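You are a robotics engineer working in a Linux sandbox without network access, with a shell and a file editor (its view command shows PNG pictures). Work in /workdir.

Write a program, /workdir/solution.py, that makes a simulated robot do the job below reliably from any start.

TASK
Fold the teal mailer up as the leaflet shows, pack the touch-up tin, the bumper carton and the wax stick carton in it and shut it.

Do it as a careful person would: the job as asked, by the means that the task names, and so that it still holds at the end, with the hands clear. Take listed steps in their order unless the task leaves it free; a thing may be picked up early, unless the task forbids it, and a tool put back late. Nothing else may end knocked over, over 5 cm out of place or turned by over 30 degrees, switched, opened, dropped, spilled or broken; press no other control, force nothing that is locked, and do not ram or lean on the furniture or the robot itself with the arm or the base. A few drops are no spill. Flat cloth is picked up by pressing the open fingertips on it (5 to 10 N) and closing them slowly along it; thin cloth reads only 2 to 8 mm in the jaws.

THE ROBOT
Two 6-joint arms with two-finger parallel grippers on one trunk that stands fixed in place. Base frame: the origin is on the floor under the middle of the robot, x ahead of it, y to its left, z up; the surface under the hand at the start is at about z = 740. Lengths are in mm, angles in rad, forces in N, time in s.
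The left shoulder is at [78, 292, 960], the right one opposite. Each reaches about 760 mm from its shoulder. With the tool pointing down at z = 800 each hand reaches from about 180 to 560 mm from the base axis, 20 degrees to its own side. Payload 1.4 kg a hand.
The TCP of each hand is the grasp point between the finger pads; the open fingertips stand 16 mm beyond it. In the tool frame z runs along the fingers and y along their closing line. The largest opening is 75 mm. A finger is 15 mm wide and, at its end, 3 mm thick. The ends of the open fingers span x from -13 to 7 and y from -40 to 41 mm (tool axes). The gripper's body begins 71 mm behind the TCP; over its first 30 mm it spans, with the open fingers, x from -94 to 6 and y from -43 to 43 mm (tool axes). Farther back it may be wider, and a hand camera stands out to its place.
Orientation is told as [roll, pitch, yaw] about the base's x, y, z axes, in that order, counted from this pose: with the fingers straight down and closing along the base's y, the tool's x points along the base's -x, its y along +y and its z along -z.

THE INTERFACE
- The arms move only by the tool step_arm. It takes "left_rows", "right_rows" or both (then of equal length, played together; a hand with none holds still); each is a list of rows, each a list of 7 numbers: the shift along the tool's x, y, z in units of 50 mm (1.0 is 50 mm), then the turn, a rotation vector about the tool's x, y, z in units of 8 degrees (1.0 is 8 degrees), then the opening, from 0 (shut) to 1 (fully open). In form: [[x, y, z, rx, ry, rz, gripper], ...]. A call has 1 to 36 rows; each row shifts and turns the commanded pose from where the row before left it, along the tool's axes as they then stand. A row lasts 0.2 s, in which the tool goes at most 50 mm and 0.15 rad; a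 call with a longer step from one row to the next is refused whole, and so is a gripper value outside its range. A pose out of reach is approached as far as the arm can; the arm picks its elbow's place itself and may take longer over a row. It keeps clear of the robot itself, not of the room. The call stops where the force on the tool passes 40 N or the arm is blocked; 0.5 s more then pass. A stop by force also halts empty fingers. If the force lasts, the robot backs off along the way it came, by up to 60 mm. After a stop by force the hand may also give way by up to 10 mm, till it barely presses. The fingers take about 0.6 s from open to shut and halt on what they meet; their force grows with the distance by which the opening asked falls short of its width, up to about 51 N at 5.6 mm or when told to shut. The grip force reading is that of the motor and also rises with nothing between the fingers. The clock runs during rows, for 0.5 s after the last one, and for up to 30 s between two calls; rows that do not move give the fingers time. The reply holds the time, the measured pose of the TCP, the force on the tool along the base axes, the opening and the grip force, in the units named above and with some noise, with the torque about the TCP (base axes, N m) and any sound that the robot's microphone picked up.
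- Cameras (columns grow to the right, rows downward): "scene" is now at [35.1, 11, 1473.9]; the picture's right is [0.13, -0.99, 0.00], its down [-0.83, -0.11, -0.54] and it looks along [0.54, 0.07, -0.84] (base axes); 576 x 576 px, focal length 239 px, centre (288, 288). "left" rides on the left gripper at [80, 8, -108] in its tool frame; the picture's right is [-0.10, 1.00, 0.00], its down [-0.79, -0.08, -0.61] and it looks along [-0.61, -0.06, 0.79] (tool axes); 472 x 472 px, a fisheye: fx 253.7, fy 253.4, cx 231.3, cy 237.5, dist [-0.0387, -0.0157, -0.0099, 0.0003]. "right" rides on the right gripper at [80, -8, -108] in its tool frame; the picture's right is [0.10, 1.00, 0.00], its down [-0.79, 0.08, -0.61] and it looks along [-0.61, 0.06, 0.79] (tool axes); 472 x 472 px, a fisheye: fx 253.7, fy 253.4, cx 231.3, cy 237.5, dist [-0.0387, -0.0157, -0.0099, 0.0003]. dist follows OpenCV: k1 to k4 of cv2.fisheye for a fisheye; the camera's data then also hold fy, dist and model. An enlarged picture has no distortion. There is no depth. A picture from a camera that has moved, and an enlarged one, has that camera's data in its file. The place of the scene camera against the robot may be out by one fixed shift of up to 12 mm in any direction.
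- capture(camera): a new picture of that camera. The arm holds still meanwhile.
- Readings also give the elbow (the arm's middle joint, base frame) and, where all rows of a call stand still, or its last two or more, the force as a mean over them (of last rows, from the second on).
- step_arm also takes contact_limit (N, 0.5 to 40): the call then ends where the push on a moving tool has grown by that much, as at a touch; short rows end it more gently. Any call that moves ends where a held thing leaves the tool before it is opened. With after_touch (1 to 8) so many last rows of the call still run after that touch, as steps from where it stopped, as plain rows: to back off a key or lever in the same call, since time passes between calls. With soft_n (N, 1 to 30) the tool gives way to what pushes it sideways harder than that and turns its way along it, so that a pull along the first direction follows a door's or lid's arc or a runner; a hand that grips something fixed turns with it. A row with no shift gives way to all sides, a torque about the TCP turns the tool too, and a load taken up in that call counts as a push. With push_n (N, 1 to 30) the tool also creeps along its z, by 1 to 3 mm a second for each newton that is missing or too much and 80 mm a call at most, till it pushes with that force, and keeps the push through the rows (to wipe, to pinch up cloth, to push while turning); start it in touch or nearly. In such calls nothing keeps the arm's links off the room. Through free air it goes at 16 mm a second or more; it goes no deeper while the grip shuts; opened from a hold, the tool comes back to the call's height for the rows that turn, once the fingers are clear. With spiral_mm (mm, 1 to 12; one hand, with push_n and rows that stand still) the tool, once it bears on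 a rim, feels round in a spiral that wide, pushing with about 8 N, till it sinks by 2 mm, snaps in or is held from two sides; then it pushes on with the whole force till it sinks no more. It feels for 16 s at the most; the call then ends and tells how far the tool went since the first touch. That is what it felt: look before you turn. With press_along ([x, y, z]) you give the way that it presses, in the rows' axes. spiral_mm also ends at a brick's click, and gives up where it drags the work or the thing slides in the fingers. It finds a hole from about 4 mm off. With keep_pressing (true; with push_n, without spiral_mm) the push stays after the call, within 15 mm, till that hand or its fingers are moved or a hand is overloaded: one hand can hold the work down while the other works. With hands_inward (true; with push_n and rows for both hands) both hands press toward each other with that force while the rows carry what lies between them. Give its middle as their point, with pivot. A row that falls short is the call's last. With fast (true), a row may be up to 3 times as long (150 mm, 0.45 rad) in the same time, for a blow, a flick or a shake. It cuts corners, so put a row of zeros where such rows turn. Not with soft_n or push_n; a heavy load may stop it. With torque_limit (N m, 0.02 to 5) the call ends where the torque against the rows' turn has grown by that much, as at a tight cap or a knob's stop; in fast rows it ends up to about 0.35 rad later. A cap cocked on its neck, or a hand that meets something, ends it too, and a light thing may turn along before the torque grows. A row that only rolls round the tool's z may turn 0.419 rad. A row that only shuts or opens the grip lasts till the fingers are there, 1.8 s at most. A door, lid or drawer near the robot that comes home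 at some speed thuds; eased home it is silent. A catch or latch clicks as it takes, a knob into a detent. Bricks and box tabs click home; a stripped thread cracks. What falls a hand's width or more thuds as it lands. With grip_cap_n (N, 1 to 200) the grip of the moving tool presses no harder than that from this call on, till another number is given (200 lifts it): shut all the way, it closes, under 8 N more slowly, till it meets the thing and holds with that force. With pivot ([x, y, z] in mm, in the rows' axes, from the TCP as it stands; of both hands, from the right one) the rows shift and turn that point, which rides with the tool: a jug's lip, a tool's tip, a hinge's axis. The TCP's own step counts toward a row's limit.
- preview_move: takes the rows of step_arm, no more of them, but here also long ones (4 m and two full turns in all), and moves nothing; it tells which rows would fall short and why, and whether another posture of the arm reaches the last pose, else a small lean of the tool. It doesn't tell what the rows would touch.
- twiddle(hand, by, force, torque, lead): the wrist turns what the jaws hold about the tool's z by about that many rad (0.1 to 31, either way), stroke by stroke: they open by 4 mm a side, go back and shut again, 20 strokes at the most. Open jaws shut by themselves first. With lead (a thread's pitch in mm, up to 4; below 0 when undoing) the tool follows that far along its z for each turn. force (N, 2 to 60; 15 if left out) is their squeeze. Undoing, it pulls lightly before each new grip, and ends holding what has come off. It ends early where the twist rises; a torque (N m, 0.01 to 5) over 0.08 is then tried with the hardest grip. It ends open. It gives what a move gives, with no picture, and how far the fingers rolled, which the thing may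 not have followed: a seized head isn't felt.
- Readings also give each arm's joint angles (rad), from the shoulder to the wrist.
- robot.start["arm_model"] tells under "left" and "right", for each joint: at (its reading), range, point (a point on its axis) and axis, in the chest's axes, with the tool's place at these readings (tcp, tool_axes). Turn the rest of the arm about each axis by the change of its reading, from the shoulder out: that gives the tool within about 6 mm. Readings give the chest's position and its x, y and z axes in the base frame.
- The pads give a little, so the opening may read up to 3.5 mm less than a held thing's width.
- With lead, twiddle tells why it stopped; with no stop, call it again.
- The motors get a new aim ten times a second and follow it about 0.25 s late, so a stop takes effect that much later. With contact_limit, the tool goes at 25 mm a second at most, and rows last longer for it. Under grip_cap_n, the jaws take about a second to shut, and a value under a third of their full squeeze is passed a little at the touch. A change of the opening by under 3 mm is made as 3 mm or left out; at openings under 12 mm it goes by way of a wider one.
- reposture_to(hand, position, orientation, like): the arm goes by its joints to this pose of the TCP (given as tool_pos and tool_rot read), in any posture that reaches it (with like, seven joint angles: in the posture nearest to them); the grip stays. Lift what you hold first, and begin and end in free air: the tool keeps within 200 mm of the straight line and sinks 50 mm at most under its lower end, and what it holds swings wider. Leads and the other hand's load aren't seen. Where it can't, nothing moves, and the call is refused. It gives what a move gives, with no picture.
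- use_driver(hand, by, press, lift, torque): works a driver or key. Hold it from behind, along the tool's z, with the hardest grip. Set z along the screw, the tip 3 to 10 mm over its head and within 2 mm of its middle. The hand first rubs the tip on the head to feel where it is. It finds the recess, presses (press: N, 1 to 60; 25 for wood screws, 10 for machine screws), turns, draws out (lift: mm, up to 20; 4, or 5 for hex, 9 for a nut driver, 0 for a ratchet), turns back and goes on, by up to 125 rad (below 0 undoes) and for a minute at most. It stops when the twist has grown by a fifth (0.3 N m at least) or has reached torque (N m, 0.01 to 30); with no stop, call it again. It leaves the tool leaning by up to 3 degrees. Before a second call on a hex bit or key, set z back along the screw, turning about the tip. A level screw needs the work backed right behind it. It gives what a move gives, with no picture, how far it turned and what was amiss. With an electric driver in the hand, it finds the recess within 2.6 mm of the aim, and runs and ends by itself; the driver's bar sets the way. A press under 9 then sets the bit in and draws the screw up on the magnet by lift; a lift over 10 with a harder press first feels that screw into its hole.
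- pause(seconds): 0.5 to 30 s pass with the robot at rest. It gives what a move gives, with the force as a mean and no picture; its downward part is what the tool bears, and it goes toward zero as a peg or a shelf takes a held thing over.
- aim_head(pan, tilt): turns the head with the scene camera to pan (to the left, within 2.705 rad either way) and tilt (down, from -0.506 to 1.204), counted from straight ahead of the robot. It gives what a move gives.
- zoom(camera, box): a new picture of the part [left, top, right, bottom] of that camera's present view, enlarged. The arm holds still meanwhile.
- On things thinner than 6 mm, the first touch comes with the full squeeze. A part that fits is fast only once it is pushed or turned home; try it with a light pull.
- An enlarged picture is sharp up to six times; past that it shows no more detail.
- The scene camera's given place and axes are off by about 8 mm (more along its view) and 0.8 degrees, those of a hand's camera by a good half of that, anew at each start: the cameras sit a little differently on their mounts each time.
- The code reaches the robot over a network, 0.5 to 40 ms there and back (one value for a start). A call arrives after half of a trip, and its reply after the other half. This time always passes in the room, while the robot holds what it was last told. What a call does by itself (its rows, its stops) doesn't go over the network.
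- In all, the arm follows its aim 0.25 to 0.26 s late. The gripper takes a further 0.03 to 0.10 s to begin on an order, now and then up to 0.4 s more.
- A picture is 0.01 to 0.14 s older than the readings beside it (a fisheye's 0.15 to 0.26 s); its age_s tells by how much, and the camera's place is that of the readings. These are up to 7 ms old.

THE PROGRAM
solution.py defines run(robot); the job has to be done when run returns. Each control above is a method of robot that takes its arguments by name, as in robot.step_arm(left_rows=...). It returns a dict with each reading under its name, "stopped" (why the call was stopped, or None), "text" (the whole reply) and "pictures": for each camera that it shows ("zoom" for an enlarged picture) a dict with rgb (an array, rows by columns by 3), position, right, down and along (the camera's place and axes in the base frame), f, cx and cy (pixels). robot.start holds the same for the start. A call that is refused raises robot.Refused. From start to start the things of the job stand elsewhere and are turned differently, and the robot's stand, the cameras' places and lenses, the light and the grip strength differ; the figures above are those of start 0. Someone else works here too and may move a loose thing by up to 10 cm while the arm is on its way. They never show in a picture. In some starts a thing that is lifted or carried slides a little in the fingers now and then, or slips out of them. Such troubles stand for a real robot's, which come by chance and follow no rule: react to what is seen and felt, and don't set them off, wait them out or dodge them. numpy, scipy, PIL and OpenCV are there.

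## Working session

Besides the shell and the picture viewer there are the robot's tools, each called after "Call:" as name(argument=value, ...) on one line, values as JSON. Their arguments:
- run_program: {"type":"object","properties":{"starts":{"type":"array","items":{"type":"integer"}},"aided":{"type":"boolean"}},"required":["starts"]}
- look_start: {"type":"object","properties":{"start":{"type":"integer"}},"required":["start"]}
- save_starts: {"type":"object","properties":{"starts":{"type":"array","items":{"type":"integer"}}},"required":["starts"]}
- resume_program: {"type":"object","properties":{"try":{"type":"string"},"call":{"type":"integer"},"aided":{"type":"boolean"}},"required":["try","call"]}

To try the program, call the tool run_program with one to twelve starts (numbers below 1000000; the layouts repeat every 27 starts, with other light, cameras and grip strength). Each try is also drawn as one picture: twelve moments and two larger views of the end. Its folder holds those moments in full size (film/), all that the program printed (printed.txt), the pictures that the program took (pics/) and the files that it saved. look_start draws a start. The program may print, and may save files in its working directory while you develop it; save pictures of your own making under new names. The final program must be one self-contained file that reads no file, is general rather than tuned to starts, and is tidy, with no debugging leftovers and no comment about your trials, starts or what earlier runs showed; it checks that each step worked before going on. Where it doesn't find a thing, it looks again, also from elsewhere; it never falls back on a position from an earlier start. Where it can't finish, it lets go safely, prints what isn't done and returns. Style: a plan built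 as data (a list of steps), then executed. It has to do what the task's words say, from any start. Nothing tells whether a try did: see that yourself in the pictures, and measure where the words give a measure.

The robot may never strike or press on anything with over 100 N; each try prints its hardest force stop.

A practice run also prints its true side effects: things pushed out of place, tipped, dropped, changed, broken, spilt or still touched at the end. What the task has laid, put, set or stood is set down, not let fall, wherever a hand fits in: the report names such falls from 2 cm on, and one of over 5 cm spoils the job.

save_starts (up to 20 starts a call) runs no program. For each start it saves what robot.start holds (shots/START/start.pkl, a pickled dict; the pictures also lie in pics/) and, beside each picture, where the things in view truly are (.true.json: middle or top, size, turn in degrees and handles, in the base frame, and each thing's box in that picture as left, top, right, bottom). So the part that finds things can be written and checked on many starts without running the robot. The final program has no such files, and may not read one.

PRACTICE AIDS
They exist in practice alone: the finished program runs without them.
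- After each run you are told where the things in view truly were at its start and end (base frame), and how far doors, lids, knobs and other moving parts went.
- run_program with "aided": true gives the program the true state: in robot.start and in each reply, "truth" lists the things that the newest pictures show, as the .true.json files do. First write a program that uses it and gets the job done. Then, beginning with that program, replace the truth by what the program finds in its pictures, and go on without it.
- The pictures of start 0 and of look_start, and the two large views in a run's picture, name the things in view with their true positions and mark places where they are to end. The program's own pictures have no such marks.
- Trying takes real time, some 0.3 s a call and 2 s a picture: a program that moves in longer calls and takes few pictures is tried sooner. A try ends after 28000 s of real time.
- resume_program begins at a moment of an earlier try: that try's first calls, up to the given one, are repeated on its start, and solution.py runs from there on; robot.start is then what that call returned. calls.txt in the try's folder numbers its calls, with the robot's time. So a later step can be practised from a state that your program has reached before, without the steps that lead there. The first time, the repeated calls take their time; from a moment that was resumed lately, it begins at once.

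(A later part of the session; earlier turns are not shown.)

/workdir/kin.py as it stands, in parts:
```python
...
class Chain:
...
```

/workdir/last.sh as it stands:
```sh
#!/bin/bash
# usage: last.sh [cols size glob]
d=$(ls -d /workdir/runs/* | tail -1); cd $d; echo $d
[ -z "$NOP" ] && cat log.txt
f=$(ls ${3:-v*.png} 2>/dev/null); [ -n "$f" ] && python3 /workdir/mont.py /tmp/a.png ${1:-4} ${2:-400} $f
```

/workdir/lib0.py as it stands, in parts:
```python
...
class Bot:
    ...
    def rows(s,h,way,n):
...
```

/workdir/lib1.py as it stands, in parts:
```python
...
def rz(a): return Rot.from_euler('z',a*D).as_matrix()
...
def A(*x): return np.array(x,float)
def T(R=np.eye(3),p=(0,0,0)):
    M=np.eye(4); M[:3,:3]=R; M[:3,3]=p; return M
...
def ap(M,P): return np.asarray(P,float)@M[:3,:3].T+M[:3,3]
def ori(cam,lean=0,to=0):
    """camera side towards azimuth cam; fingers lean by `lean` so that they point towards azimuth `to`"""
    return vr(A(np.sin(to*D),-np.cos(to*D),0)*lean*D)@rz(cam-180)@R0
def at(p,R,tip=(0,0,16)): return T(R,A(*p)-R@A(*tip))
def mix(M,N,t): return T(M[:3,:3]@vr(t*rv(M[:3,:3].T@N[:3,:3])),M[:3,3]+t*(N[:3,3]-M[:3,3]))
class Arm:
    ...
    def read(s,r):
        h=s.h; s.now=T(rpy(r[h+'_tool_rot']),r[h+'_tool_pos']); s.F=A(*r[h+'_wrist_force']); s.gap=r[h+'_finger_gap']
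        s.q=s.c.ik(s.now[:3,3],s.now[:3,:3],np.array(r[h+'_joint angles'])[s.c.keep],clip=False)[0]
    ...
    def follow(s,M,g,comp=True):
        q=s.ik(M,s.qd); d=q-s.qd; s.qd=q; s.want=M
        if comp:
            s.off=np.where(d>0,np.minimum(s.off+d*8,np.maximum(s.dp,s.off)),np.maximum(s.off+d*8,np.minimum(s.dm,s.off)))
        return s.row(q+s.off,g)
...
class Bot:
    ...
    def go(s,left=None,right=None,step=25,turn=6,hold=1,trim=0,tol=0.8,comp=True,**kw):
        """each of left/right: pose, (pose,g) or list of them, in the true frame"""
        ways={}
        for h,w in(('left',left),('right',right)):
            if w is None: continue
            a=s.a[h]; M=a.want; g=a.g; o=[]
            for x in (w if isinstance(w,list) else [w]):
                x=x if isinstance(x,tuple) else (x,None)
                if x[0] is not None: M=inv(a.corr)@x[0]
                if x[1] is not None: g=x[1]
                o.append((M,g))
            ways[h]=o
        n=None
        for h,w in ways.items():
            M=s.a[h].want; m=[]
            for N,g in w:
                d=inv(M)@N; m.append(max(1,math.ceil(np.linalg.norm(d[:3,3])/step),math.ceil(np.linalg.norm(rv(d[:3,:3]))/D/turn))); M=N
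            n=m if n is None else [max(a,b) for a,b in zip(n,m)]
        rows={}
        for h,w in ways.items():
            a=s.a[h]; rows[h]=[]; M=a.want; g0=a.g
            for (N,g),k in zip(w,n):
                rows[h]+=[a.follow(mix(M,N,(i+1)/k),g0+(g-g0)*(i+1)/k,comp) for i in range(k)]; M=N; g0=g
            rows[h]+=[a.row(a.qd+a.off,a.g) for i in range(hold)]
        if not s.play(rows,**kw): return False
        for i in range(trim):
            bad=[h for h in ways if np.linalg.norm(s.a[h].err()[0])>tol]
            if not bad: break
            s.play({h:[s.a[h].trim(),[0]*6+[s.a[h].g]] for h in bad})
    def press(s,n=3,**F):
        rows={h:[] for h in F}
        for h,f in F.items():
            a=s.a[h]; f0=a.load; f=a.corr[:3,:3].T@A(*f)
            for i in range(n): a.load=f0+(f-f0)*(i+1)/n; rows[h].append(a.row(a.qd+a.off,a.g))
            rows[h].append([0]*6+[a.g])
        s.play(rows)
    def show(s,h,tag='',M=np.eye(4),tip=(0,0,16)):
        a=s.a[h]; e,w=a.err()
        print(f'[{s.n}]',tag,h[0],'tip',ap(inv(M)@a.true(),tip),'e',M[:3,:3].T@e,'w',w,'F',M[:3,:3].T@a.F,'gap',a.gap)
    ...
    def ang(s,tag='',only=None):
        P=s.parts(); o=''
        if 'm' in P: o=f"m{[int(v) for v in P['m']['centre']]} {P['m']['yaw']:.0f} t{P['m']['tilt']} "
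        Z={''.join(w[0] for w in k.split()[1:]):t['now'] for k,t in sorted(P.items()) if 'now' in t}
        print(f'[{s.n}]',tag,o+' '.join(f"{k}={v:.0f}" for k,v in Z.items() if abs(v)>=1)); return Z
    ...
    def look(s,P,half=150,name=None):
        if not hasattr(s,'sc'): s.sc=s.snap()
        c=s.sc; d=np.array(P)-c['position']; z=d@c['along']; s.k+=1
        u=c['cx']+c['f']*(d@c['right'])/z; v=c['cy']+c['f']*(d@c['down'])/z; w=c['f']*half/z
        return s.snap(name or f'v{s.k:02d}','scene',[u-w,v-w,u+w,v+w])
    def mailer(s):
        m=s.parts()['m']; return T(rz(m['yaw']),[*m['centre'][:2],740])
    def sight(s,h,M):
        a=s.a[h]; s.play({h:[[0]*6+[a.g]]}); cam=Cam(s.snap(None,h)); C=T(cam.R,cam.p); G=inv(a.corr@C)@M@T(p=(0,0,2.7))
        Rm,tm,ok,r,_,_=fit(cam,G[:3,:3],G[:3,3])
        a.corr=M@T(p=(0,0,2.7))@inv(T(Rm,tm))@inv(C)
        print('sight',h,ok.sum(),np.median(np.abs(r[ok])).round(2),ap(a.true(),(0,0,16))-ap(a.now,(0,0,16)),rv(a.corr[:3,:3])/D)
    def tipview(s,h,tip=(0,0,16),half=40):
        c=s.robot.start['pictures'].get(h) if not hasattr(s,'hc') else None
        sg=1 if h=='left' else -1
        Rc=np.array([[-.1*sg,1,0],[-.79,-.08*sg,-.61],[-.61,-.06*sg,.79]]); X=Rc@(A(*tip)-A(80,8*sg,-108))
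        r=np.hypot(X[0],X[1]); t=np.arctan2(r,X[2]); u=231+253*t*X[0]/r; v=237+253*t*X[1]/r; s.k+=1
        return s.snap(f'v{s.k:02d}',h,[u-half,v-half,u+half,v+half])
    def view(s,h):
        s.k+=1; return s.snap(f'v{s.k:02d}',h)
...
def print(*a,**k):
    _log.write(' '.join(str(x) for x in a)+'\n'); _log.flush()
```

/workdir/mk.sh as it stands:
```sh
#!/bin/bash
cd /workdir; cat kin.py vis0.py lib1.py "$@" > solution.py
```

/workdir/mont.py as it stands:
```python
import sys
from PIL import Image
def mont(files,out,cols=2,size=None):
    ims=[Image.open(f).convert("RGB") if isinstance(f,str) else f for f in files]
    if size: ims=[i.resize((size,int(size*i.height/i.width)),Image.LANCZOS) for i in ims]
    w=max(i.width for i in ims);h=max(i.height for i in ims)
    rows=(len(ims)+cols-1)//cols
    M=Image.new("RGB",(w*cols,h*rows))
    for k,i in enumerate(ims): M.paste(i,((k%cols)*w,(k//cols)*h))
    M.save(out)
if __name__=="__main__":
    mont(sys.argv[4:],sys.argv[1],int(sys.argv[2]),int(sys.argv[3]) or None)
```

View /tmp/a.png

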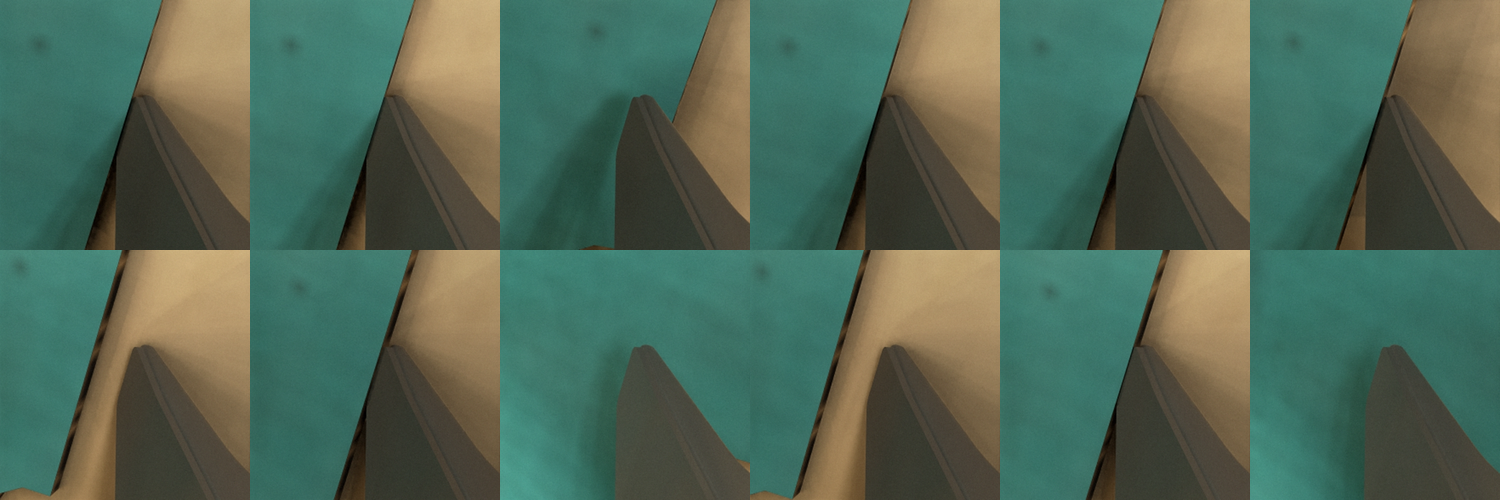

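```bash
cd /workdir; python3 - <<'E'
s=open('lib1.py').read()
s=s.replace("""                o.append((M,g))
""","""                if len(x)>2: f=a.corr[:3,:3].T@A(*x[2])
                o.append((M,g,f))
""").replace("a=s.a[h]; M=a.want; g=a.g; o=[]","a=s.a[h]; M=a.want; g=a.g; f=a.load; o=[]")
s=s.replace("for N,g in w:","for N,g,f in w:")
s=s.replace("""            for (N,g),k in zip(w,n):
                rows[h]+=[a.follow(mix(M,N,(i+1)/k),g0+(g-g0)*(i+1)/k,comp) for i in range(k)]; M=N; g0=g
""","""            for (N,g,f),k in zip(w,n):
                f0=a.load
                for i in range(k):
                    t=(i+1)/k; a.load=f0+(f-f0)*t; rows[h].append(a.follow(mix(M,N,t),g0+(g-g0)*t,comp))
                M=N; g0=g
""")
open('lib1.py','w').write(s)
E
cat > e3.py <<'E'
def run(robot):
    b=Bot(robot); M=b.mailer(); Rm=M[:3,:3]
    RR=ori(0,15,90); tip=(0,37.5,16); b.R.tip=A(*tip)
    RL=ori(270,10,0)
    b.go(left=(M@at((-30,30,40),ori(270)),1),right=(M@at((60,-150,25),RR,tip),1),trim=3)
    for h in HANDS: b.sight(h,M)
    b.go(left=M@at((-35,35,1),ori(270)),step=10)
    b.press(left=(0,0,-20))
    def arc(a,r,u=50): return (u,-56.4-r*np.cos(a*D),r*np.sin(a*D))
    for top in (20,35):
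        b.go(right=M@at((50,-133,8),RR,tip),trim=2); b.sight('right',M)
        b.go(right=[M@at((50,-129,-1.5),RR,tip),M@at((50,-124,-1.5),RR,tip)],step=3); b.show('right','near',M,tip); b.ang()
        b.press(right=Rm@A(0,7,0)); b.show('right','push',M,tip); b.ang()
        for a0,a1 in((0,10),(10,top)):
            b.go(right=[(M@at(arc(a,67),RR,tip),None,Rm@A(0,7*np.cos(a*D),-7*np.sin(a*D))) for a in np.arange(a0+2,a1+1,2)]); b.show('right',a1,M,tip); b.ang()
        b.tipview('right',tip,40)
        b.press(right=(0,0,0))
        b.go(right=M@at(arc(top,80),RR,tip),step=5); b.ang('released')
        robot.pause(seconds=3);b.go(right=M@at((50,-140,12),RR,tip),step=5); z=b.ang('released')
        if z['fw']>8: break
    RR=ori(0,30,90); b.R.tip=A(0,0,16)
    b.go(right=(M@at((70,-145,12),RR),0),hold=4)
    b.go(right=M@at((70,-135,1),RR),trim=2); b.sight('right',M);  b.go(right=M@at((70,-130,1),RR),trim=2); b.view('right')
    b.go(right=M@at((70,-117,2),RR),step=3); b.ang('under'); b.view('right')
    a0=5
    for top in (45,70,90,110,130,150):
        b.go(right=[M@at(arc(a,55,70),RR) for a in np.arange(a0,top+1,5)]); b.ang(top); b.show('right',top,M)
        a0=max(5,top-60)
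        b.go(right=[M@at(arc(a,55,70),RR) for a in np.arange(top,a0-1,-10)]); b.ang('rel')
        b.go(right=(None,None),hold=15); b.ang('later')
        if top in(90,150): b.view('right')
E
./mk.sh e3.py
```

```text
(no output)
```

Call:
run_program(starts=[0], aided=true)

```text
start 0: the program ran to its end; ended at 118 s after 70 calls; force stops 0; side effects: kit box is still touched; picture: runs/012_start0/film.png
truly, at the start (base frame, mm): teal mailer middle [440.0, 57.0, 741.0], turned -71.0 degrees; touch-up tin middle [645.0, 437.0, 751.0], turned 155.0 degrees; teal mailer inside top [444.0, 58.0, 743.0], turned -71.0 degrees; bumper carton middle [640.0, -152.0, 750.0], turned 142.0 degrees; wax stick carton middle [466.0, -243.0, 749.0], turned 179.0 degrees; teal mailer right front ear middle [397.0, -91.0, 741.0], turned to -0.0 degrees (shut 90.0, open 0.0); teal mailer front wall middle [355.0, 26.0, 741.0], turned to 0.0 degrees (shut 90.0, open 0.0); teal mailer left front ear middle [314.0, 145.0, 741.0], turned to -0.0 degrees (shut 90.0, open 0.0); teal mailer right outer wall middle [486.0, -74.0, 741.0], turned to -0.0 degrees (shut 90.0, open 0.0); teal mailer right wall top middle [498.0, -109.0, 741.0], turned to 0.0 degrees (shut 90.0, open 0.0); teal mailer left wall top middle [382.0, 222.0, 741.0], turned to 0.0 degrees (shut 90.0, open 0.0); teal mailer left outer wall middle [394.0, 187.0, 741.0], turned to -0.0 degrees (shut 90.0, open 0.0); teal mailer left inner wall middle [369.0, 258.0, 741.0], turned to 0.0 degrees (shut 90.0, open 0.0); teal mailer right inner wall middle [511.0, -144.0, 741.0], turned to 0.0 degrees (shut 90.0, open 0.0); teal mailer left back ear middle [483.0, 204.0, 741.0], turned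 to 0.0 degrees (shut 90.0, open 0.0); teal mailer right back ear middle [566.0, -32.0, 741.0], turned to 0.0 degrees (shut 90.0, open 0.0)
truly, at the end (base frame, mm): teal mailer middle [442.0, 57.0, 741.0], turned -69.0 degrees; touch-up tin middle [645.0, 437.0, 751.0], turned 155.0 degrees; teal mailer inside top [446.0, 59.0, 743.0], turned -69.0 degrees; bumper carton middle [640.0, -152.0, 750.0], turned 142.0 degrees; teal mailer back wall middle [527.0, 89.0, 742.0], turned to 0.0 degrees (shut 90.0, open 0.0); teal mailer right front ear middle [402.0, -91.0, 742.0], turned to -0.0 degrees (shut 90.0, open 0.0); teal mailer front wall middle [357.0, 25.0, 742.0], turned to -0.0 degrees (shut 90.0, open 0.0); teal mailer left back ear middle [482.0, 206.0, 742.0], turned to 0.0 degrees (shut 90.0, open 0.0); teal mailer left outer wall middle [393.0, 186.0, 742.0], turned to 0.0 degrees (shut 90.0, open 0.0); teal mailer right outer wall middle [490.0, -72.0, 742.0], turned to 0.4 degrees (shut 90.0, open 0.0); teal mailer right wall top middle [504.0, -107.0, 742.0], turned to -0.0 degrees (shut 90.0, open 0.0); teal mailer left wall top middle [380.0, 222.0, 742.0], turned to -0.0 degrees (shut 90.0, open 0.0); teal mailer lid middle [611.0, 121.0, 742.0], turned to -0.1 degrees (shut 90.0, open 0.0); teal mailer left front ear middle [314.0, 143.0, 742.0], turned to 0.0 degrees (shut 90.0, open 0.0); teal mailer left lid wing middle [569.0, 231.0, 742.0], turned to -0.0 degrees (shut 90.0, open 0.0); teal mailer right inner wall middle [517.0, -142.0, 742.0], turned to -0.0 degrees (shut 90.0, open 0.0)
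truly, parts that move: teal mailer right front ear turns from 90 (shut) to 0 (open) degrees: -0 at the start, -0 to -0 on the way, -0 at the end; teal mailer front wall turns from 90 (shut) to 0 (open) degrees: 0 at the start, 0 to 0 on the way, -0 at the end; teal mailer left front ear turns from 90 (shut) to 0 (open) degrees: -0 at the start, -0 to -0 on the way, 0 at the end; teal mailer right outer wall turns from 90 (shut) to 0 (open) degrees: -0 at the start, -0 to 0.5 on the way, 0.4 at the end; teal mailer right wall top turns from 90 (shut) to 0 (open) degrees: 0 at the start, 0 to 0 on the way, -0 at the end; teal mailer left wall top turns from 90 (shut) to 0 (open) degrees: 0 at the start, 0 to 0 on the way, -0 at the end; teal mailer left outer wall turns from 90 (shut) to 0 (open) degrees: -0 at the start, -0 to -0 on the way, 0 at the end; teal mailer left inner wall turns from 90 (shut) to 0 (open) degrees: 0 at the start, 0 to 0 on the way, 0 at the end
```

```bash
cd /workdir; ./last.sh 6 300 | grep -v "t0 $"
```

```text
/workdir/runs/012_start0
sight left 83 0.1 [ 1.2  1.8 -1.3] [ 1.8  1.1 -3. ]
sight right 138 0.16 [ 3.3 -1.3 -2.7] [-2.3 -1.3  1.2]
sight right 104 0.15 [ 1.4  0.1 -3.8] [-2.3 -1.5  1.6]
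[16] near r tip [  48.8 -125.7   -2.4] e [-1.5 -1.7 -0.9] w [0.2 0.3 0.3] F [ 2.8 -6.   1.1] gap 75.0
[17] push r tip [ 44.4 -94.9   7.7] e [-4.5 28.4 12.1] w [ 2.8 -4.2  0.6] F [ 1.6 -5.4  1.2] gap 75.0
[18] 10 r tip [ 46.7 -94.2  11.5] e [-3.2 27.4  2.8] w [ 2.2 -4.4  1.3] F [-1.5 -1.5 -6.9] gap 75.0
[19] 20 r tip [ 49.9 -99.4  17.2] e [-0.7 19.3 -3.7] w [ 1.1 -3.4  1.2] F [-1.1 -1.7 -6.7] gap 75.0
sight right 109 0.15 [ 1.6 -0.2 -3.4] [-2.3 -1.6  1.4]
[29] near r tip [  50.6 -125.3   -2. ] e [ 0.4 -1.3 -0.7] w [0.2 0.3 0.3] F [ 1.6 -6.6  1.4] gap 75.0
[30] push r tip [  52.1 -121.6   -0.9] e [2.1 2.4 0.4] w [0.1 0.  0.1] F [ 2.5 -9.   1.3] gap 75.0
[31] 10 r tip [ 47.4 -93.5  11.3] e [-2.4 28.   2.5] w [ 2.6 -4.6  1. ] F [-2.3  0.6 -7.5] gap 75.0
[32] 35 r tip [  55.1 -104.9   24.8] e [  3.3   6.6 -12.3] w [-0.8 -1.5  1.7] F [-0.6 -4.9 -8. ] gap 75.0
sight right 169 0.18 [ 0.4 -0.3 -1.2] [-2.5 -1.7 -0.5]
[49] 45 r tip [ 69.2 -94.2  39.3] e [-0.8  1.1  0.4] w [0.4 0.1 0.2] F [-0.1 -1.9 -4. ] gap 0.0
[52] 70 r tip [ 69.1 -74.3  50. ] e [-1.   0.9 -1.7] w [0.3 0.1 0.3] F [ 2.  -4.6  0.9] gap 0.0
[55] 90 r tip [ 67.8 -55.4  53.7] e [-2.3  0.9 -1.2] w [0.5 0.2 0. ] F [ 1.5 -5.5  0.5] gap 0.0
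[59] 110 r tip [ 69.2 -36.9  50.1] e [-0.9  0.7 -1.6] w [0.1 0.1 0. ] F [ 2.8 -6.4  1.5] gap 0.0
[62] 130 r tip [ 67.  -19.   41.7] e [-3.   2.  -0.3] w [0.5 0.3 0.5] F [ 2.1 -5.9  1.4] gap 0.0
[65] 150 r tip [67.8 -7.9 26.3] e [-2.2  0.9 -1.1] w [0.2 0.6 0.2] F [ 1.7 -6.2  2.4] gap 0.0
```

View /tmp/a.png

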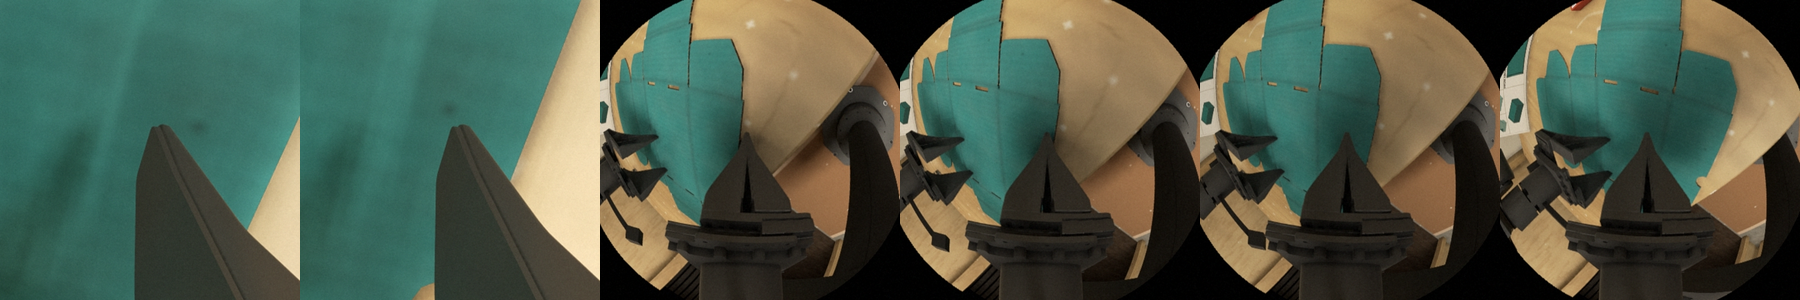

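```bash
cd /workdir
cat >> lib1.py <<'E'
def save(b,name):
    r=b.robot; b.robot=None; pickle.dump(dict(vars(b),a={h:dict(vars(a),c=vars(a.c)) for h,a in b.a.items()},L=None,R=None,data=[]),open(name+'.ck','wb')); b.robot=r; print('SAVED',name,b.n)
def load(robot,path):
    b=Bot.__new__(Bot); d=pickle.load(open(path,'rb')); vars(b).update(d); b.robot=robot; b.a={}
    for h,v in d['a'].items():
        a=Arm.__new__(Arm); vars(a).update(v); a.c=Chain.__new__(Chain); vars(a.c).update(v['c']); b.a[h]=a
    b.L=b.a['left']; b.R=b.a['right']; b.k=0; return b
E
cat > e5.py <<'E'
def drag(b,M,N,pts=((-120,0),(120,0))):
    RR={'left':ori(250),'right':ori(290)}
    P=dict(zip(HANDS,pts))
    b.go(**{h:(M@at((*P[h],30),RR[h]),0) for h in HANDS},hold=2)
    for h in HANDS: b.sight(h,M)
    b.go(**{h:M@at((*P[h],1),RR[h]) for h in HANDS},step=10)
    b.press(left=(0,0,-6),right=(0,0,-6))
    ts=np.linspace(0,1,9)[1:]; w={}
    for h in HANDS:
        d=ap(N,(*P[h],0))-ap(M,(*P[h],0)); d=d/np.linalg.norm(d)*2.5
        w[h]=[(mix(M,N,t)@at((*P[h],1),RR[h]),None,d+A(0,0,-6)) for t in ts]
    b.go(**w,step=8)
    for h in HANDS: b.show(h,'dragged',N)
    b.ang()
    b.press(left=(0,0,0),right=(0,0,0))
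    b.go(**{h:N@at((*P[h],40),RR[h]) for h in HANDS}); b.ang()
def run(robot):
    b=Bot(robot); M=b.mailer()
    drag(b,M,T(rz(-91),(328,0,740)))
    M=b.mailer(); Rm=M[:3,:3]; b.M=M
    b.go(left=(M@at((-200,0,150),ori(250)),1),right=M@at((70,-100,30),ori(0,0,90)))
    b.sight('right',M); b.look(ap(M,(0,50,0)),300)
    save(b,'c1')
    for z in (-5,-15,-25):
        b.go(right=M@at((70,-105,z),ori(0,0,90)),step=5); b.ang(z); b.look(ap(M,(0,50,0)),300)
    b.go(right=M@at((70,-105,30),ori(0,0,90)),step=5); b.ang('back')
    M=b.mailer()
    b.go(left=(M@at((-60,35,40),ori(270)),1)); b.sight('left',M); b.go(left=M@at((-60,35,1),ori(270)),step=10); b.press(left=(0,0,-12))
    RR=ori(0,40,90)
    def arc(a,r,u=70): return (u,-56.4-r*np.cos(a*D),r*np.sin(a*D))
    b.go(right=M@at((70,-145,12),RR)); b.sight('right',M)
    b.go(right=[M@at((70,-140,-15),RR),M@at((70,-110,-15),RR)],step=8); b.view('right')
    a0=-10
    for top in (20,45,70,90,110,130,150):
        b.go(right=[M@at(arc(a,55,70),RR) for a in np.arange(a0,top+1,5)]); b.ang(top); b.show('right',top,M)
        a0=max(-10,top-60)
        b.go(right=[M@at(arc(a,55,70),RR) for a in np.arange(top,a0-1,-10)]); b.ang('rel')
        b.go(right=(None,None),hold=15); b.ang('later')
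        if top in(90,150): b.view('right')
E
./mk.sh e5.py
```

```text
(no output)
```

Call:
run_program(starts=[0], aided=true)

```text
start 0: the program ran to its end; ended at 84 s after 55 calls; force stops 0; side effects: kit box is still touched; picture: runs/013_start0/film.png
truly, at the start (base frame, mm): teal mailer middle [440.0, 57.0, 741.0], turned -71.0 degrees; touch-up tin middle [645.0, 437.0, 751.0], turned 155.0 degrees; teal mailer inside top [444.0, 58.0, 743.0], turned -71.0 degrees; bumper carton middle [640.0, -152.0, 750.0], turned 142.0 degrees; wax stick carton middle [466.0, -243.0, 749.0], turned 179.0 degrees; teal mailer right front ear middle [397.0, -91.0, 741.0], turned to -0.0 degrees (shut 90.0, open 0.0); teal mailer front wall middle [355.0, 26.0, 741.0], turned to 0.0 degrees (shut 90.0, open 0.0); teal mailer left front ear middle [314.0, 145.0, 741.0], turned to -0.0 degrees (shut 90.0, open 0.0); teal mailer right outer wall middle [486.0, -74.0, 741.0], turned to -0.0 degrees (shut 90.0, open 0.0); teal mailer right wall top middle [498.0, -109.0, 741.0], turned to 0.0 degrees (shut 90.0, open 0.0); teal mailer left wall top middle [382.0, 222.0, 741.0], turned to 0.0 degrees (shut 90.0, open 0.0); teal mailer left outer wall middle [394.0, 187.0, 741.0], turned to -0.0 degrees (shut 90.0, open 0.0); teal mailer left inner wall middle [369.0, 258.0, 741.0], turned to 0.0 degrees (shut 90.0, open 0.0); teal mailer right inner wall middle [511.0, -144.0, 741.0], turned to 0.0 degrees (shut 90.0, open 0.0); teal mailer left back ear middle [483.0, 204.0, 741.0], turned to 0.0 degrees (shut 90.0, open 0.0); teal mailer right back ear middle [566.0, -32.0, 741.0], turned to 0.0 degrees (shut 90.0, open 0.0)
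truly, at the end (base frame, mm): teal mailer middle [348.0, 6.0, 741.0], turned -85.0 degrees; touch-up tin middle [645.0, 437.0, 751.0], turned 155.0 degrees; teal mailer inside top [352.0, 7.0, 743.0], turned -85.0 degrees; bumper carton middle [640.0, -152.0, 750.0], turned 142.0 degrees; wax stick carton middle [466.0, -246.0, 749.0], turned -176.0 degrees; teal mailer back wall middle [438.0, 15.0, 741.0], turned to 0.0 degrees (shut 90.0, open 0.0); teal mailer left outer wall middle [335.0, 144.0, 742.0], turned to 0.1 degrees (shut 90.0, open 0.0); teal mailer left back ear middle [425.0, 139.0, 742.0], turned to 0.1 degrees (shut 90.0, open 0.0); teal mailer right front ear middle [270.0, -127.0, 741.0], turned to 1.2 degrees (shut 90.0, open 0.0); teal mailer front wall middle [257.0, -2.0, 741.0], turned to -1.5 degrees (shut 90.0, open 0.0); teal mailer right outer wall middle [361.0, -131.0, 742.0], turned to 0.0 degrees (shut 90.0, open 0.0); teal mailer left wall top middle [331.0, 181.0, 742.0], turned to 0.1 degrees (shut 90.0, open 0.0); teal mailer left front ear middle [247.0, 122.0, 741.0], turned to 0.0 degrees (shut 90.0, open 0.0); teal mailer right wall top middle [364.0, -169.0, 742.0], turned to 0.2 degrees (shut 90.0, open 0.0); teal mailer left inner wall middle [327.0, 218.0, 742.0], turned to -0.0 degrees (shut 90.0, open 0.0); teal mailer left lid wing middle [516.0, 140.0, 742.0], turned to 0.0 degrees (shut 90.0, open 0.0)
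truly, parts that move: teal mailer right front ear turns from 90 (shut) to 0 (open) degrees: -0 at the start, -0 to 1.2 on the way, 1.2 at the end; teal mailer front wall turns from 90 (shut) to 0 (open) degrees: 0 at the start, -3.2 to 0.1 on the way, -1.5 at the end; teal mailer left front ear turns from 90 (shut) to 0 (open) degrees: -0 at the start, -0 to -0 on the way, 0 at the end; teal mailer right outer wall turns from 90 (shut) to 0 (open) degrees: -0 at the start, -0.3 to -0 on the way, 0 at the end; teal mailer right wall top turns from 90 (shut) to 0 (open) degrees: 0 at the start, 0 to 0.2 on the way, 0.2 at the end; teal mailer left wall top turns from 90 (shut) to 0 (open) degrees: 0 at the start, 0 to 0.1 on the way, 0.1 at the end; teal mailer left outer wall turns from 90 (shut) to 0 (open) degrees: -0 at the start, -0 to 0.1 on the way, 0.1 at the end; teal mailer left inner wall turns from 90 (shut) to 0 (open) degrees: 0 at the start, 0 to 0 on the way, -0 at the end
```

```bash
cd /workdir; ./last.sh 4 400
```

```text
/workdir/runs/013_start0
sight left 147 0.19 [1.9 2.9 0.4] [ 1.8  0.7 -2.9]
sight right 170 0.15 [ 3.4  0.1 -3.7] [-1.6 -0.8  1.8]
[8] dragged l tip [-121.9    1.7    2.4] e [-2.   1.6  1.4] w [ 0.4 -0.7 -0.1] F [0.5 5.9 4.8] gap 0.0
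[8] dragged r tip [119.   -0.4  -0.5] e [-1.1 -0.4 -1.5] w [0.4 0.5 0.2] F [-2.   6.8  3.2] gap 0.0
[8]  m[354, 6, 741] -85 t0 
[10]  m[353, 6, 742] -85 t0 
sight right 80 0.12 [ 4.6 -2.9 -5.2] [-1.7 -1.6  2.3]
SAVED c1 15
[16] -5 m[353, 6, 743] -85 t2 fw=-3
[18] -15 m[351, 6, 755] -86 t15 fw=-3
[20] -25 m[343, 6, 762] -85 t25 fw=-3 rfe=1
[22] back m[348, 6, 742] -84 t0 fw=-2 rfe=1
sight left 117 0.12 [ 2.7  5.5 -1.1] [ 1.9  0.4 -1.9]
!! 28  ["right hand out of reach, approached as far as the arm can:row 4 (row 4: the arm would meet the robot's body; short by 8.0 mm and 0.105 rad)"]
sight right 103 0.17 [ 7.  -4.  -3.7] [-2.4 -1.8  2.2]
!! 31  ["right hand out of reach, approached as far as the arm can:row 1 (row 1: the arm would meet the robot's body; short by 20.0 mm and 0.052 rad)"]
!! 33  ["right hand out of reach, approached as far as the arm can:row 1 (row 1: the arm would meet the robot's body; short by 21.0 mm and 0.07 rad)"]
[33] 20 m[348, 6, 741] -84 t0 fw=-2 rfe=1
[33] 20 r tip [  69.7 -115.8   23.2] e [0. 0. 0.] w [0. 0. 0.] F [-3.8  3.5 -2. ] gap 0.0
!! 34  ["right hand out of reach, approached as far as the arm can:row 1 (row 1: the arm would meet the robot's body; short by 1.0 mm and 0.087 rad)"]
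[34] rel m[348, 6, 741] -84 t0 fw=-2 rfe=1
[35] later m[348, 6, 741] -84 t0 fw=-2 rfe=1
!! 36  ["right hand out of reach, approached as far as the arm can:row 1 (row 1: the arm would meet the robot's body; short by 22.0 mm and 0.07 rad)"]
[36] 45 m[348, 6, 741] -84 t0 fw=-2 rfe=1
[36] 45 r tip [  69.9 -115.7   23.7] e [0. 0. 0.] w [0. 0. 0.] F [-3.1  2.8 -2.3] gap 0.0
!! 37  ["right hand out of reach, approached as far as the arm can:row 1 (row 1: the arm would meet the robot's body; short by 4.0 mm and 0.087 rad)"]
[37] rel m[348, 6, 741] -84 t0 fw=-2 rfe=1
[38] later m[348, 6, 741] -85 t0 fw=-2 rfe=1
!! 39  ["right hand out of reach, approached as far as the arm can:row 1 (row 1: the arm would meet the robot's body; short by 21.0 mm and 0.07 rad)"]
[39] 70 m[348, 6, 741] -85 t0 fw=-2 rfe=1
[39] 70 r tip [  69.3 -115.6   23.7] e [0. 0. 0.] w [0. 0. 0.] F [-3.5  2.4 -2.1] gap 0.0
!! 40  ["right hand out of reach, approached as far as the arm can:row 6 (row 6: the arm would meet the robot's body; short by 8.0 mm and 0.017 rad)"]
[40] rel m[348, 6, 741] -85 t0 fw=-2 rfe=1
[41] later m[348, 6, 741] -85 t0 fw=-2 rfe=1
!! 42  ["right hand out of reach, approached as far as the arm can:row 1 (row 1: the arm would meet the robot's body; short by 26.0 mm and 0.017 rad)"]
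[42] 90 m[348, 6, 741] -85 t0 fw=-2 rfe=1
[42] 90 r tip [ 68.6 -81.1  50.3] e [0. 0. 0.] w [0. 0. 0.] F [-0.1  1.   2.5] gap 0.0
!! 43  ["right hand out of reach, approached as far as the arm can:row 6 (row 6: the arm would meet the robot's body; short by 9.0 mm and 0.035 rad)"]
[43] rel m[348, 6, 741] -85 t0 fw=-2 rfe=1
[44] later m[348, 6, 741] -85 t0 fw=-2 rfe=1
!! 46  ["right hand out of reach, approached as far as the arm can:row 1 (row 1: the arm would meet the robot's body; short by 14.0 mm and 0.017 rad)"]
[46] 110 m[348, 6, 741] -85 t0 fw=-2 rfe=1
[46] 110 r tip [ 70.  -83.2  44.2] e [0. 0. 0.] w [0. 0. 0.] F [0.9 1.4 2.6] gap 0.0
!! 47  ["right hand out of reach, approached as far as the arm can:row 8 (row 8: the arm would meet the robot's body; short by 10.0 mm and 0.035 rad)"]
[47] rel m[348, 6, 741] -85 t0 fw=-2 rfe=1
[48] later m[348, 6, 741] -85 t0 fw=-2 rfe=1
!! 49  ["right hand out of reach, approached as far as the arm can:row 1 (row 1: the arm would meet the robot's body; short by 10.0 mm and 0.035 rad)"]
[49] 130 m[348, 6, 741] -85 t0 fw=-2 rfe=1
[49] 130 r tip [ 69.7 -82.9  46.1] e [0. 0. 0.] w [0. 0. 0.] F [-0.   1.9  3.2] gap 0.0
[50] rel m[348, 6, 741] -85 t0 fw=-2 rfe=1
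[51] later m[348, 6, 741] -85 t0 fw=-2 rfe=1
[52] 150 m[348, 6, 741] -85 t0 fw=-2 rfe=1
[52] 150 r tip [68.4 -6.1 26.1] e [-1.5  2.7 -1.4] w [0.3 2.  0.2] F [ 2.6 -4.6  2.3] gap 0.0
[53] rel m[348, 6, 741] -85 t0 fw=-2 rfe=1
[54] later m[348, 6, 741] -85 t0 fw=-2 rfe=1
```

View /tmp/a.png

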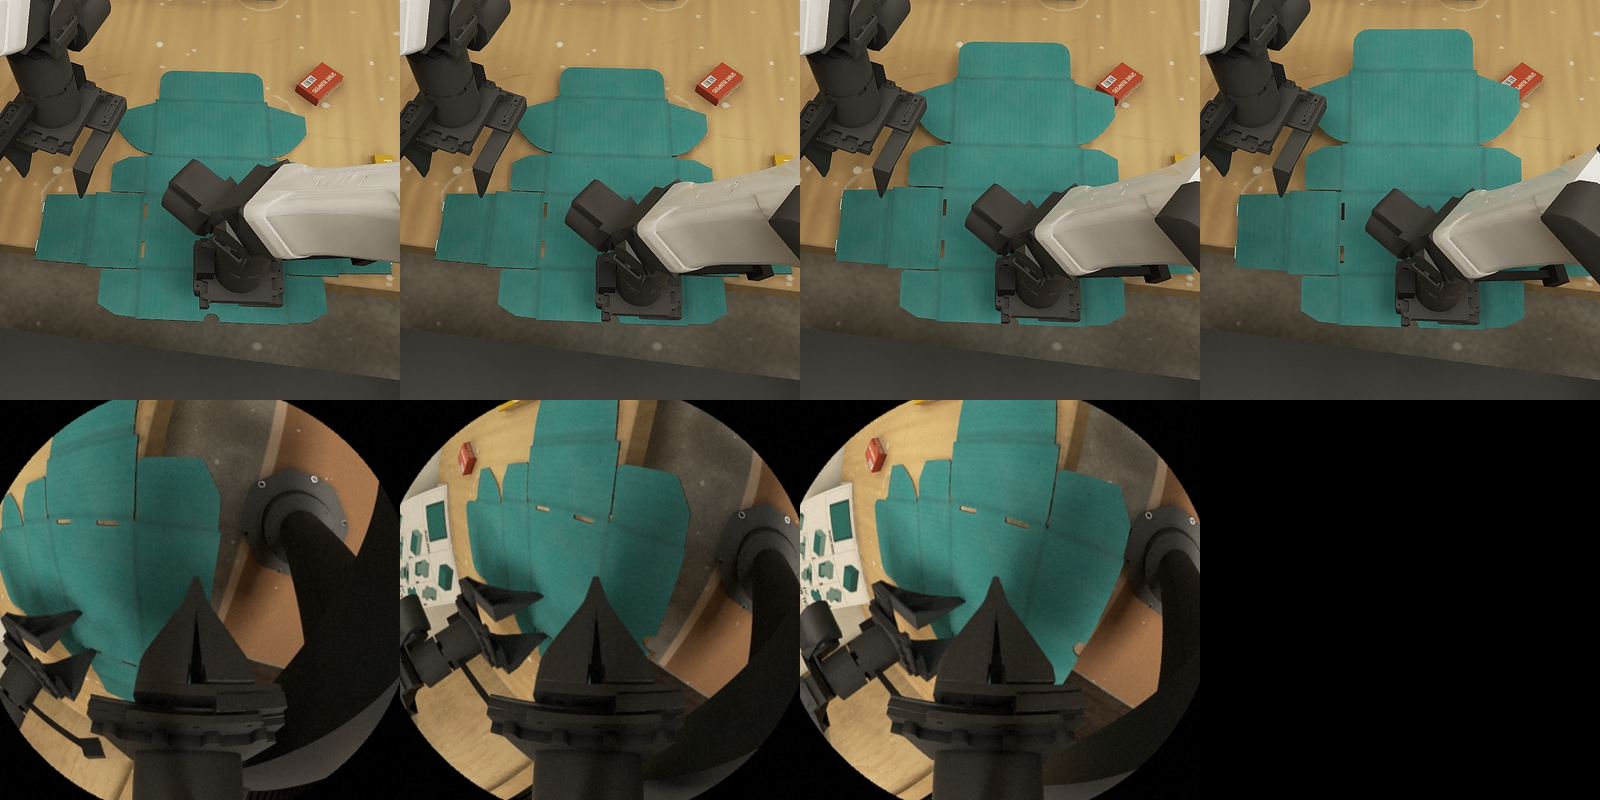

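```bash
cd /workdir
cat > e6.py <<'E'
def run(robot):
    b=load(robot,'/workdir/runs/013_start0/c1.ck'); M=b.M; tip=(0,37.5,16)
    RR=ori(0,18,90); RL=ori(270,12,0)
    b.go(left=(M@at((-75,30,40),RL),0),right=(M@at((85,-140,20),RR,tip),1)); b.sight('left',M); b.sight('right',M)
    b.go(left=M@at((-75,30,1),RL),step=10); b.press(left=(0,0,-15))
    def arc(a,r,u=85): return (u,-56.4-r*np.cos(a*D),r*np.sin(a*D))
    b.go(right=[M@at((85,-135,-14),RR,tip),M@at((85,-120,-14),RR,tip)],step=8); b.view('right'); b.ang()
    a0=-10
    for top in (20,45,70,90,110,130,150):
        b.go(right=[M@at(arc(a,58),RR,tip) for a in np.arange(a0,top+1,5)]); b.ang(top); b.show('right',top,M,tip)
        a0=max(-10,top-70)
        b.go(right=[M@at(arc(a,62),RR,tip) for a in np.arange(top,a0-1,-10)]); b.ang('rel')
        b.go(right=(None,None),hold=15); b.ang('later')
        if top in(90,150): b.view('right')
    robot.pause(seconds=20); b.go(right=(None,None)); b.ang('much later')
E
./mk.sh e6.py
```

```text
(no output)
```

Call:
resume_program(try="013_start0", call=15, aided=true)

```text
start 0: the program ran to its end; ended at 119 s after 34 calls; force stops 0; side effects: kit box is still touched; picture: runs/014_start0/film.png
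truly, at the start (base frame, mm): teal mailer middle [440.0, 57.0, 741.0], turned -71.0 degrees; touch-up tin middle [645.0, 437.0, 751.0], turned 155.0 degrees; teal mailer inside top [444.0, 58.0, 743.0], turned -71.0 degrees; bumper carton middle [640.0, -152.0, 750.0], turned 142.0 degrees; wax stick carton middle [466.0, -243.0, 749.0], turned 179.0 degrees; teal mailer right front ear middle [397.0, -91.0, 741.0], turned to -0.0 degrees (shut 90.0, open 0.0); teal mailer front wall middle [355.0, 26.0, 741.0], turned to 0.0 degrees (shut 90.0, open 0.0); teal mailer left front ear middle [314.0, 145.0, 741.0], turned to -0.0 degrees (shut 90.0, open 0.0); teal mailer right outer wall middle [486.0, -74.0, 741.0], turned to -0.0 degrees (shut 90.0, open 0.0); teal mailer right wall top middle [498.0, -109.0, 741.0], turned to 0.0 degrees (shut 90.0, open 0.0); teal mailer left wall top middle [382.0, 222.0, 741.0], turned to 0.0 degrees (shut 90.0, open 0.0); teal mailer left outer wall middle [394.0, 187.0, 741.0], turned to -0.0 degrees (shut 90.0, open 0.0); teal mailer left inner wall middle [369.0, 258.0, 741.0], turned to 0.0 degrees (shut 90.0, open 0.0); teal mailer right inner wall middle [511.0, -144.0, 741.0], turned to 0.0 degrees (shut 90.0, open 0.0); teal mailer left back ear middle [483.0, 204.0, 741.0], turned to 0.0 degrees (shut 90.0, open 0.0); teal mailer right back ear middle [566.0, -32.0, 741.0], turned to 0.0 degrees (shut 90.0, open 0.0)
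truly, at the end (base frame, mm): teal mailer middle [354.0, 5.0, 742.0], turned -85.0 degrees; touch-up tin middle [645.0, 437.0, 751.0], turned 155.0 degrees; teal mailer inside top [358.0, 5.0, 743.0], turned -85.0 degrees; bumper carton middle [640.0, -152.0, 750.0], turned 142.0 degrees; wax stick carton middle [466.0, -246.0, 749.0], turned -176.0 degrees; teal mailer left outer wall middle [342.0, 142.0, 742.0], turned to 0.2 degrees (shut 90.0, open 0.0); teal mailer left back ear middle [432.0, 137.0, 742.0], turned to 0.3 degrees (shut 90.0, open 0.0); teal mailer back wall middle [444.0, 13.0, 742.0], turned to 0.0 degrees (shut 90.0, open 0.0); teal mailer left wall top middle [339.0, 180.0, 742.0], turned to 0.1 degrees (shut 90.0, open 0.0); teal mailer right outer wall middle [366.0, -133.0, 742.0], turned to 0.1 degrees (shut 90.0, open 0.0); teal mailer right front ear middle [275.0, -127.0, 741.0], turned to 0.5 degrees (shut 90.0, open 0.0); teal mailer left front ear middle [254.0, 122.0, 741.0], turned to 0.0 degrees (shut 90.0, open 0.0); teal mailer right wall top middle [369.0, -170.0, 742.0], turned to 0.2 degrees (shut 90.0, open 0.0); teal mailer front wall middle [263.0, -3.0, 741.0], turned to -0.7 degrees (shut 90.0, open 0.0); teal mailer left inner wall middle [335.0, 217.0, 742.0], turned to -0.0 degrees (shut 90.0, open 0.0); teal mailer left lid wing middle [523.0, 138.0, 742.0], turned to 0.2 degrees (shut 90.0, open 0.0)
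truly, parts that move: teal mailer right front ear turns from 90 (shut) to 0 (open) degrees: -0 at the start, -0 to 0.5 on the way, 0.5 at the end; teal mailer front wall turns from 90 (shut) to 0 (open) degrees: 0 at the start, -6 to 0.6 on the way, -0.7 at the end; teal mailer left front ear turns from 90 (shut) to 0 (open) degrees: -0 at the start, -0 to -0 on the way, 0 at the end; teal mailer right outer wall turns from 90 (shut) to 0 (open) degrees: -0 at the start, -0 to 0.1 on the way, 0.1 at the end; teal mailer right wall top turns from 90 (shut) to 0 (open) degrees: 0 at the start, 0 to 0.2 on the way, 0.2 at the end; teal mailer left wall top turns from 90 (shut) to 0 (open) degrees: 0 at the start, 0 to 0.1 on the way, 0.1 at the end; teal mailer left outer wall turns from 90 (shut) to 0 (open) degrees: -0 at the start, -0 to 0.3 on the way, 0.2 at the end; teal mailer left inner wall turns from 90 (shut) to 0 (open) degrees: 0 at the start, 0 to 0 on the way, -0 at the end
```

```bash
cd /workdir; ./last.sh 3 400 | cut -c1-150
```

```text
/workdir/runs/014_start0
sight left 146 0.14 [ 2.2  6.3 -2. ] [ 2.   0.2 -1.9]
sight right 178 0.13 [ 5.8 -3.3 -2.7] [-2.3 -1.5  2. ]
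[24]  m[353, 6, 741] -85 t0 
[25] 20 m[354, 5, 741] -85 t0 
[25] 20 r tip [  80.3 -113.3   20.1] e [-4.7 -2.1 -0.1] w [1.1 1.2 0.4] F [-0.6 -1.8 -3.8] gap 74.6
[26] rel m[354, 5, 741] -85 t0 
[27] later m[354, 5, 741] -85 t0 
[28] 45 m[354, 5, 741] -85 t0 
[28] 45 r tip [ 83.2 -97.1  41.6] e [-1.7  0.4  0.6] w [0.5 0.2 0.1] F [-1.3 -1.4 -4. ] gap 74.6
[29] rel m[354, 5, 742] -85 t0 fw=-6
[30] later m[354, 5, 742] -85 t0 fw=-6
[31] 70 m[354, 5, 742] -85 t0 
[31] 70 r tip [ 84.9 -77.3  52.6] e [-0.2 -1.  -2. ] w [ 0.2  0.2 -0. ] F [ 3.1 -4.2 -0.2] gap 74.6
[32] rel m[354, 5, 742] -85 t0 fw=-3
[33] later m[354, 5, 742] -85 t0 fw=-3
[34] 90 m[354, 5, 742] -85 t0 
[34] 90 r tip [ 84.5 -56.2  56.2] e [-0.3  0.2 -1.9] w [ 0.4  0.3 -0.2] F [ 3.2 -5.   0.1] gap 74.6
[35] rel m[354, 5, 742] -85 t0 
[36] later m[354, 5, 742] -85 t0 
[38] 110 m[354, 5, 742] -85 t0 
[38] 110 r tip [ 84.3 -37.   53.2] e [-0.7 -0.4 -1.3] w [ 0.3  0.1 -0.1] F [ 3.7 -4.5  1.4] gap 74.6
[39] rel m[354, 5, 742] -85 t0 
[40] later m[354, 5, 742] -85 t0 
[41] 130 m[354, 5, 742] -85 t0 
[41] 130 r tip [ 84.4 -19.1  42.7] e [-0.6  0.  -1.7] w [0.4 0.  0.1] F [ 3.6 -5.2  0.9] gap 74.6
[42] rel m[354, 5, 742] -85 t0 
[43] later m[354, 5, 742] -85 t0 
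[44] 150 m[354, 5, 742] -85 t0 
[44] 150 r tip [84.6 -5.7 28. ] e [-0.3  0.5 -1.2] w [ 0.4  0.4 -0.1] F [ 2.5 -3.9  1.7] gap 74.6
[45] rel m[354, 5, 742] -85 t0 
[46] later m[354, 5, 742] -85 t0 
[48] much later m[354, 5, 742] -85 t0 
```

```bash
cd /workdir; cat > e6.py <<'E'
def run(robot):
    b=load(robot,'/workdir/runs/013_start0/c1.ck'); M=b.M; Rm=M[:3,:3]; tip=(-8,37.5,-8); b.R.tip=A(*tip)
    RR=ori(0,26,90); RL=ori(270,12,0)
    b.go(left=(M@at((-75,30,40),RL),0),right=(M@at((85,-140,40),RR,tip),1)); b.sight('left',M); b.sight('right',M)
    b.go(left=M@at((-75,30,1),RL),step=10); b.press(left=(0,0,-15))
    def arc(a,r,u=85): return (u,-56.4-r*np.cos(a*D),r*np.sin(a*D))
    def frc(a,fr,ft): return Rm@A(0,fr*np.cos(a*D)+ft*np.sin(a*D),-fr*np.sin(a*D)+ft*np.cos(a*D))
    b.go(right=[M@at((85,-133,0),RR,tip),M@at((85,-124,0),RR,tip)],step=8); b.tipview('right',tip,60); b.ang()
    a0=0
    for top in (10,20,30,45):
        b.go(right=[(M@at(arc(a,68),RR,tip),None,frc(a,4,2)) for a in np.arange(a0,top+1,2.5)]); z=b.ang(top); b.show('right',top,M,tip); a0=top
    b.tipview('right',tip,60)
    if z['fw']<10: return
    b.go(right=(M@at(arc(45,90),RR,tip),None,A(0,0,0))); b.ang('rel')
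    tip=(0,37.5,16); b.R.tip=A(*tip)
    b.go(right=[M@at((85,-140,0),RR,tip),M@at((85,-115,0),RR,tip)]); a0=0
    for top in (70,90,110,130,150):
        b.go(right=[M@at(arc(a,52),RR,tip) for a in np.arange(a0,top+1,5)]); b.ang(top); b.show('right',top,M,tip)
        a0=max(0,top-70)
        b.go(right=[M@at(arc(a,56),RR,tip) for a in np.arange(top,a0-1,-10)]); b.ang('rel')
        b.go(right=(None,None),hold=15); b.ang('later')
        if top in(90,150): b.view('right')
    robot.pause(seconds=20); b.go(right=(None,None)); b.ang('much later')
E
./mk.sh e6.py
```

```text
(no output)
```

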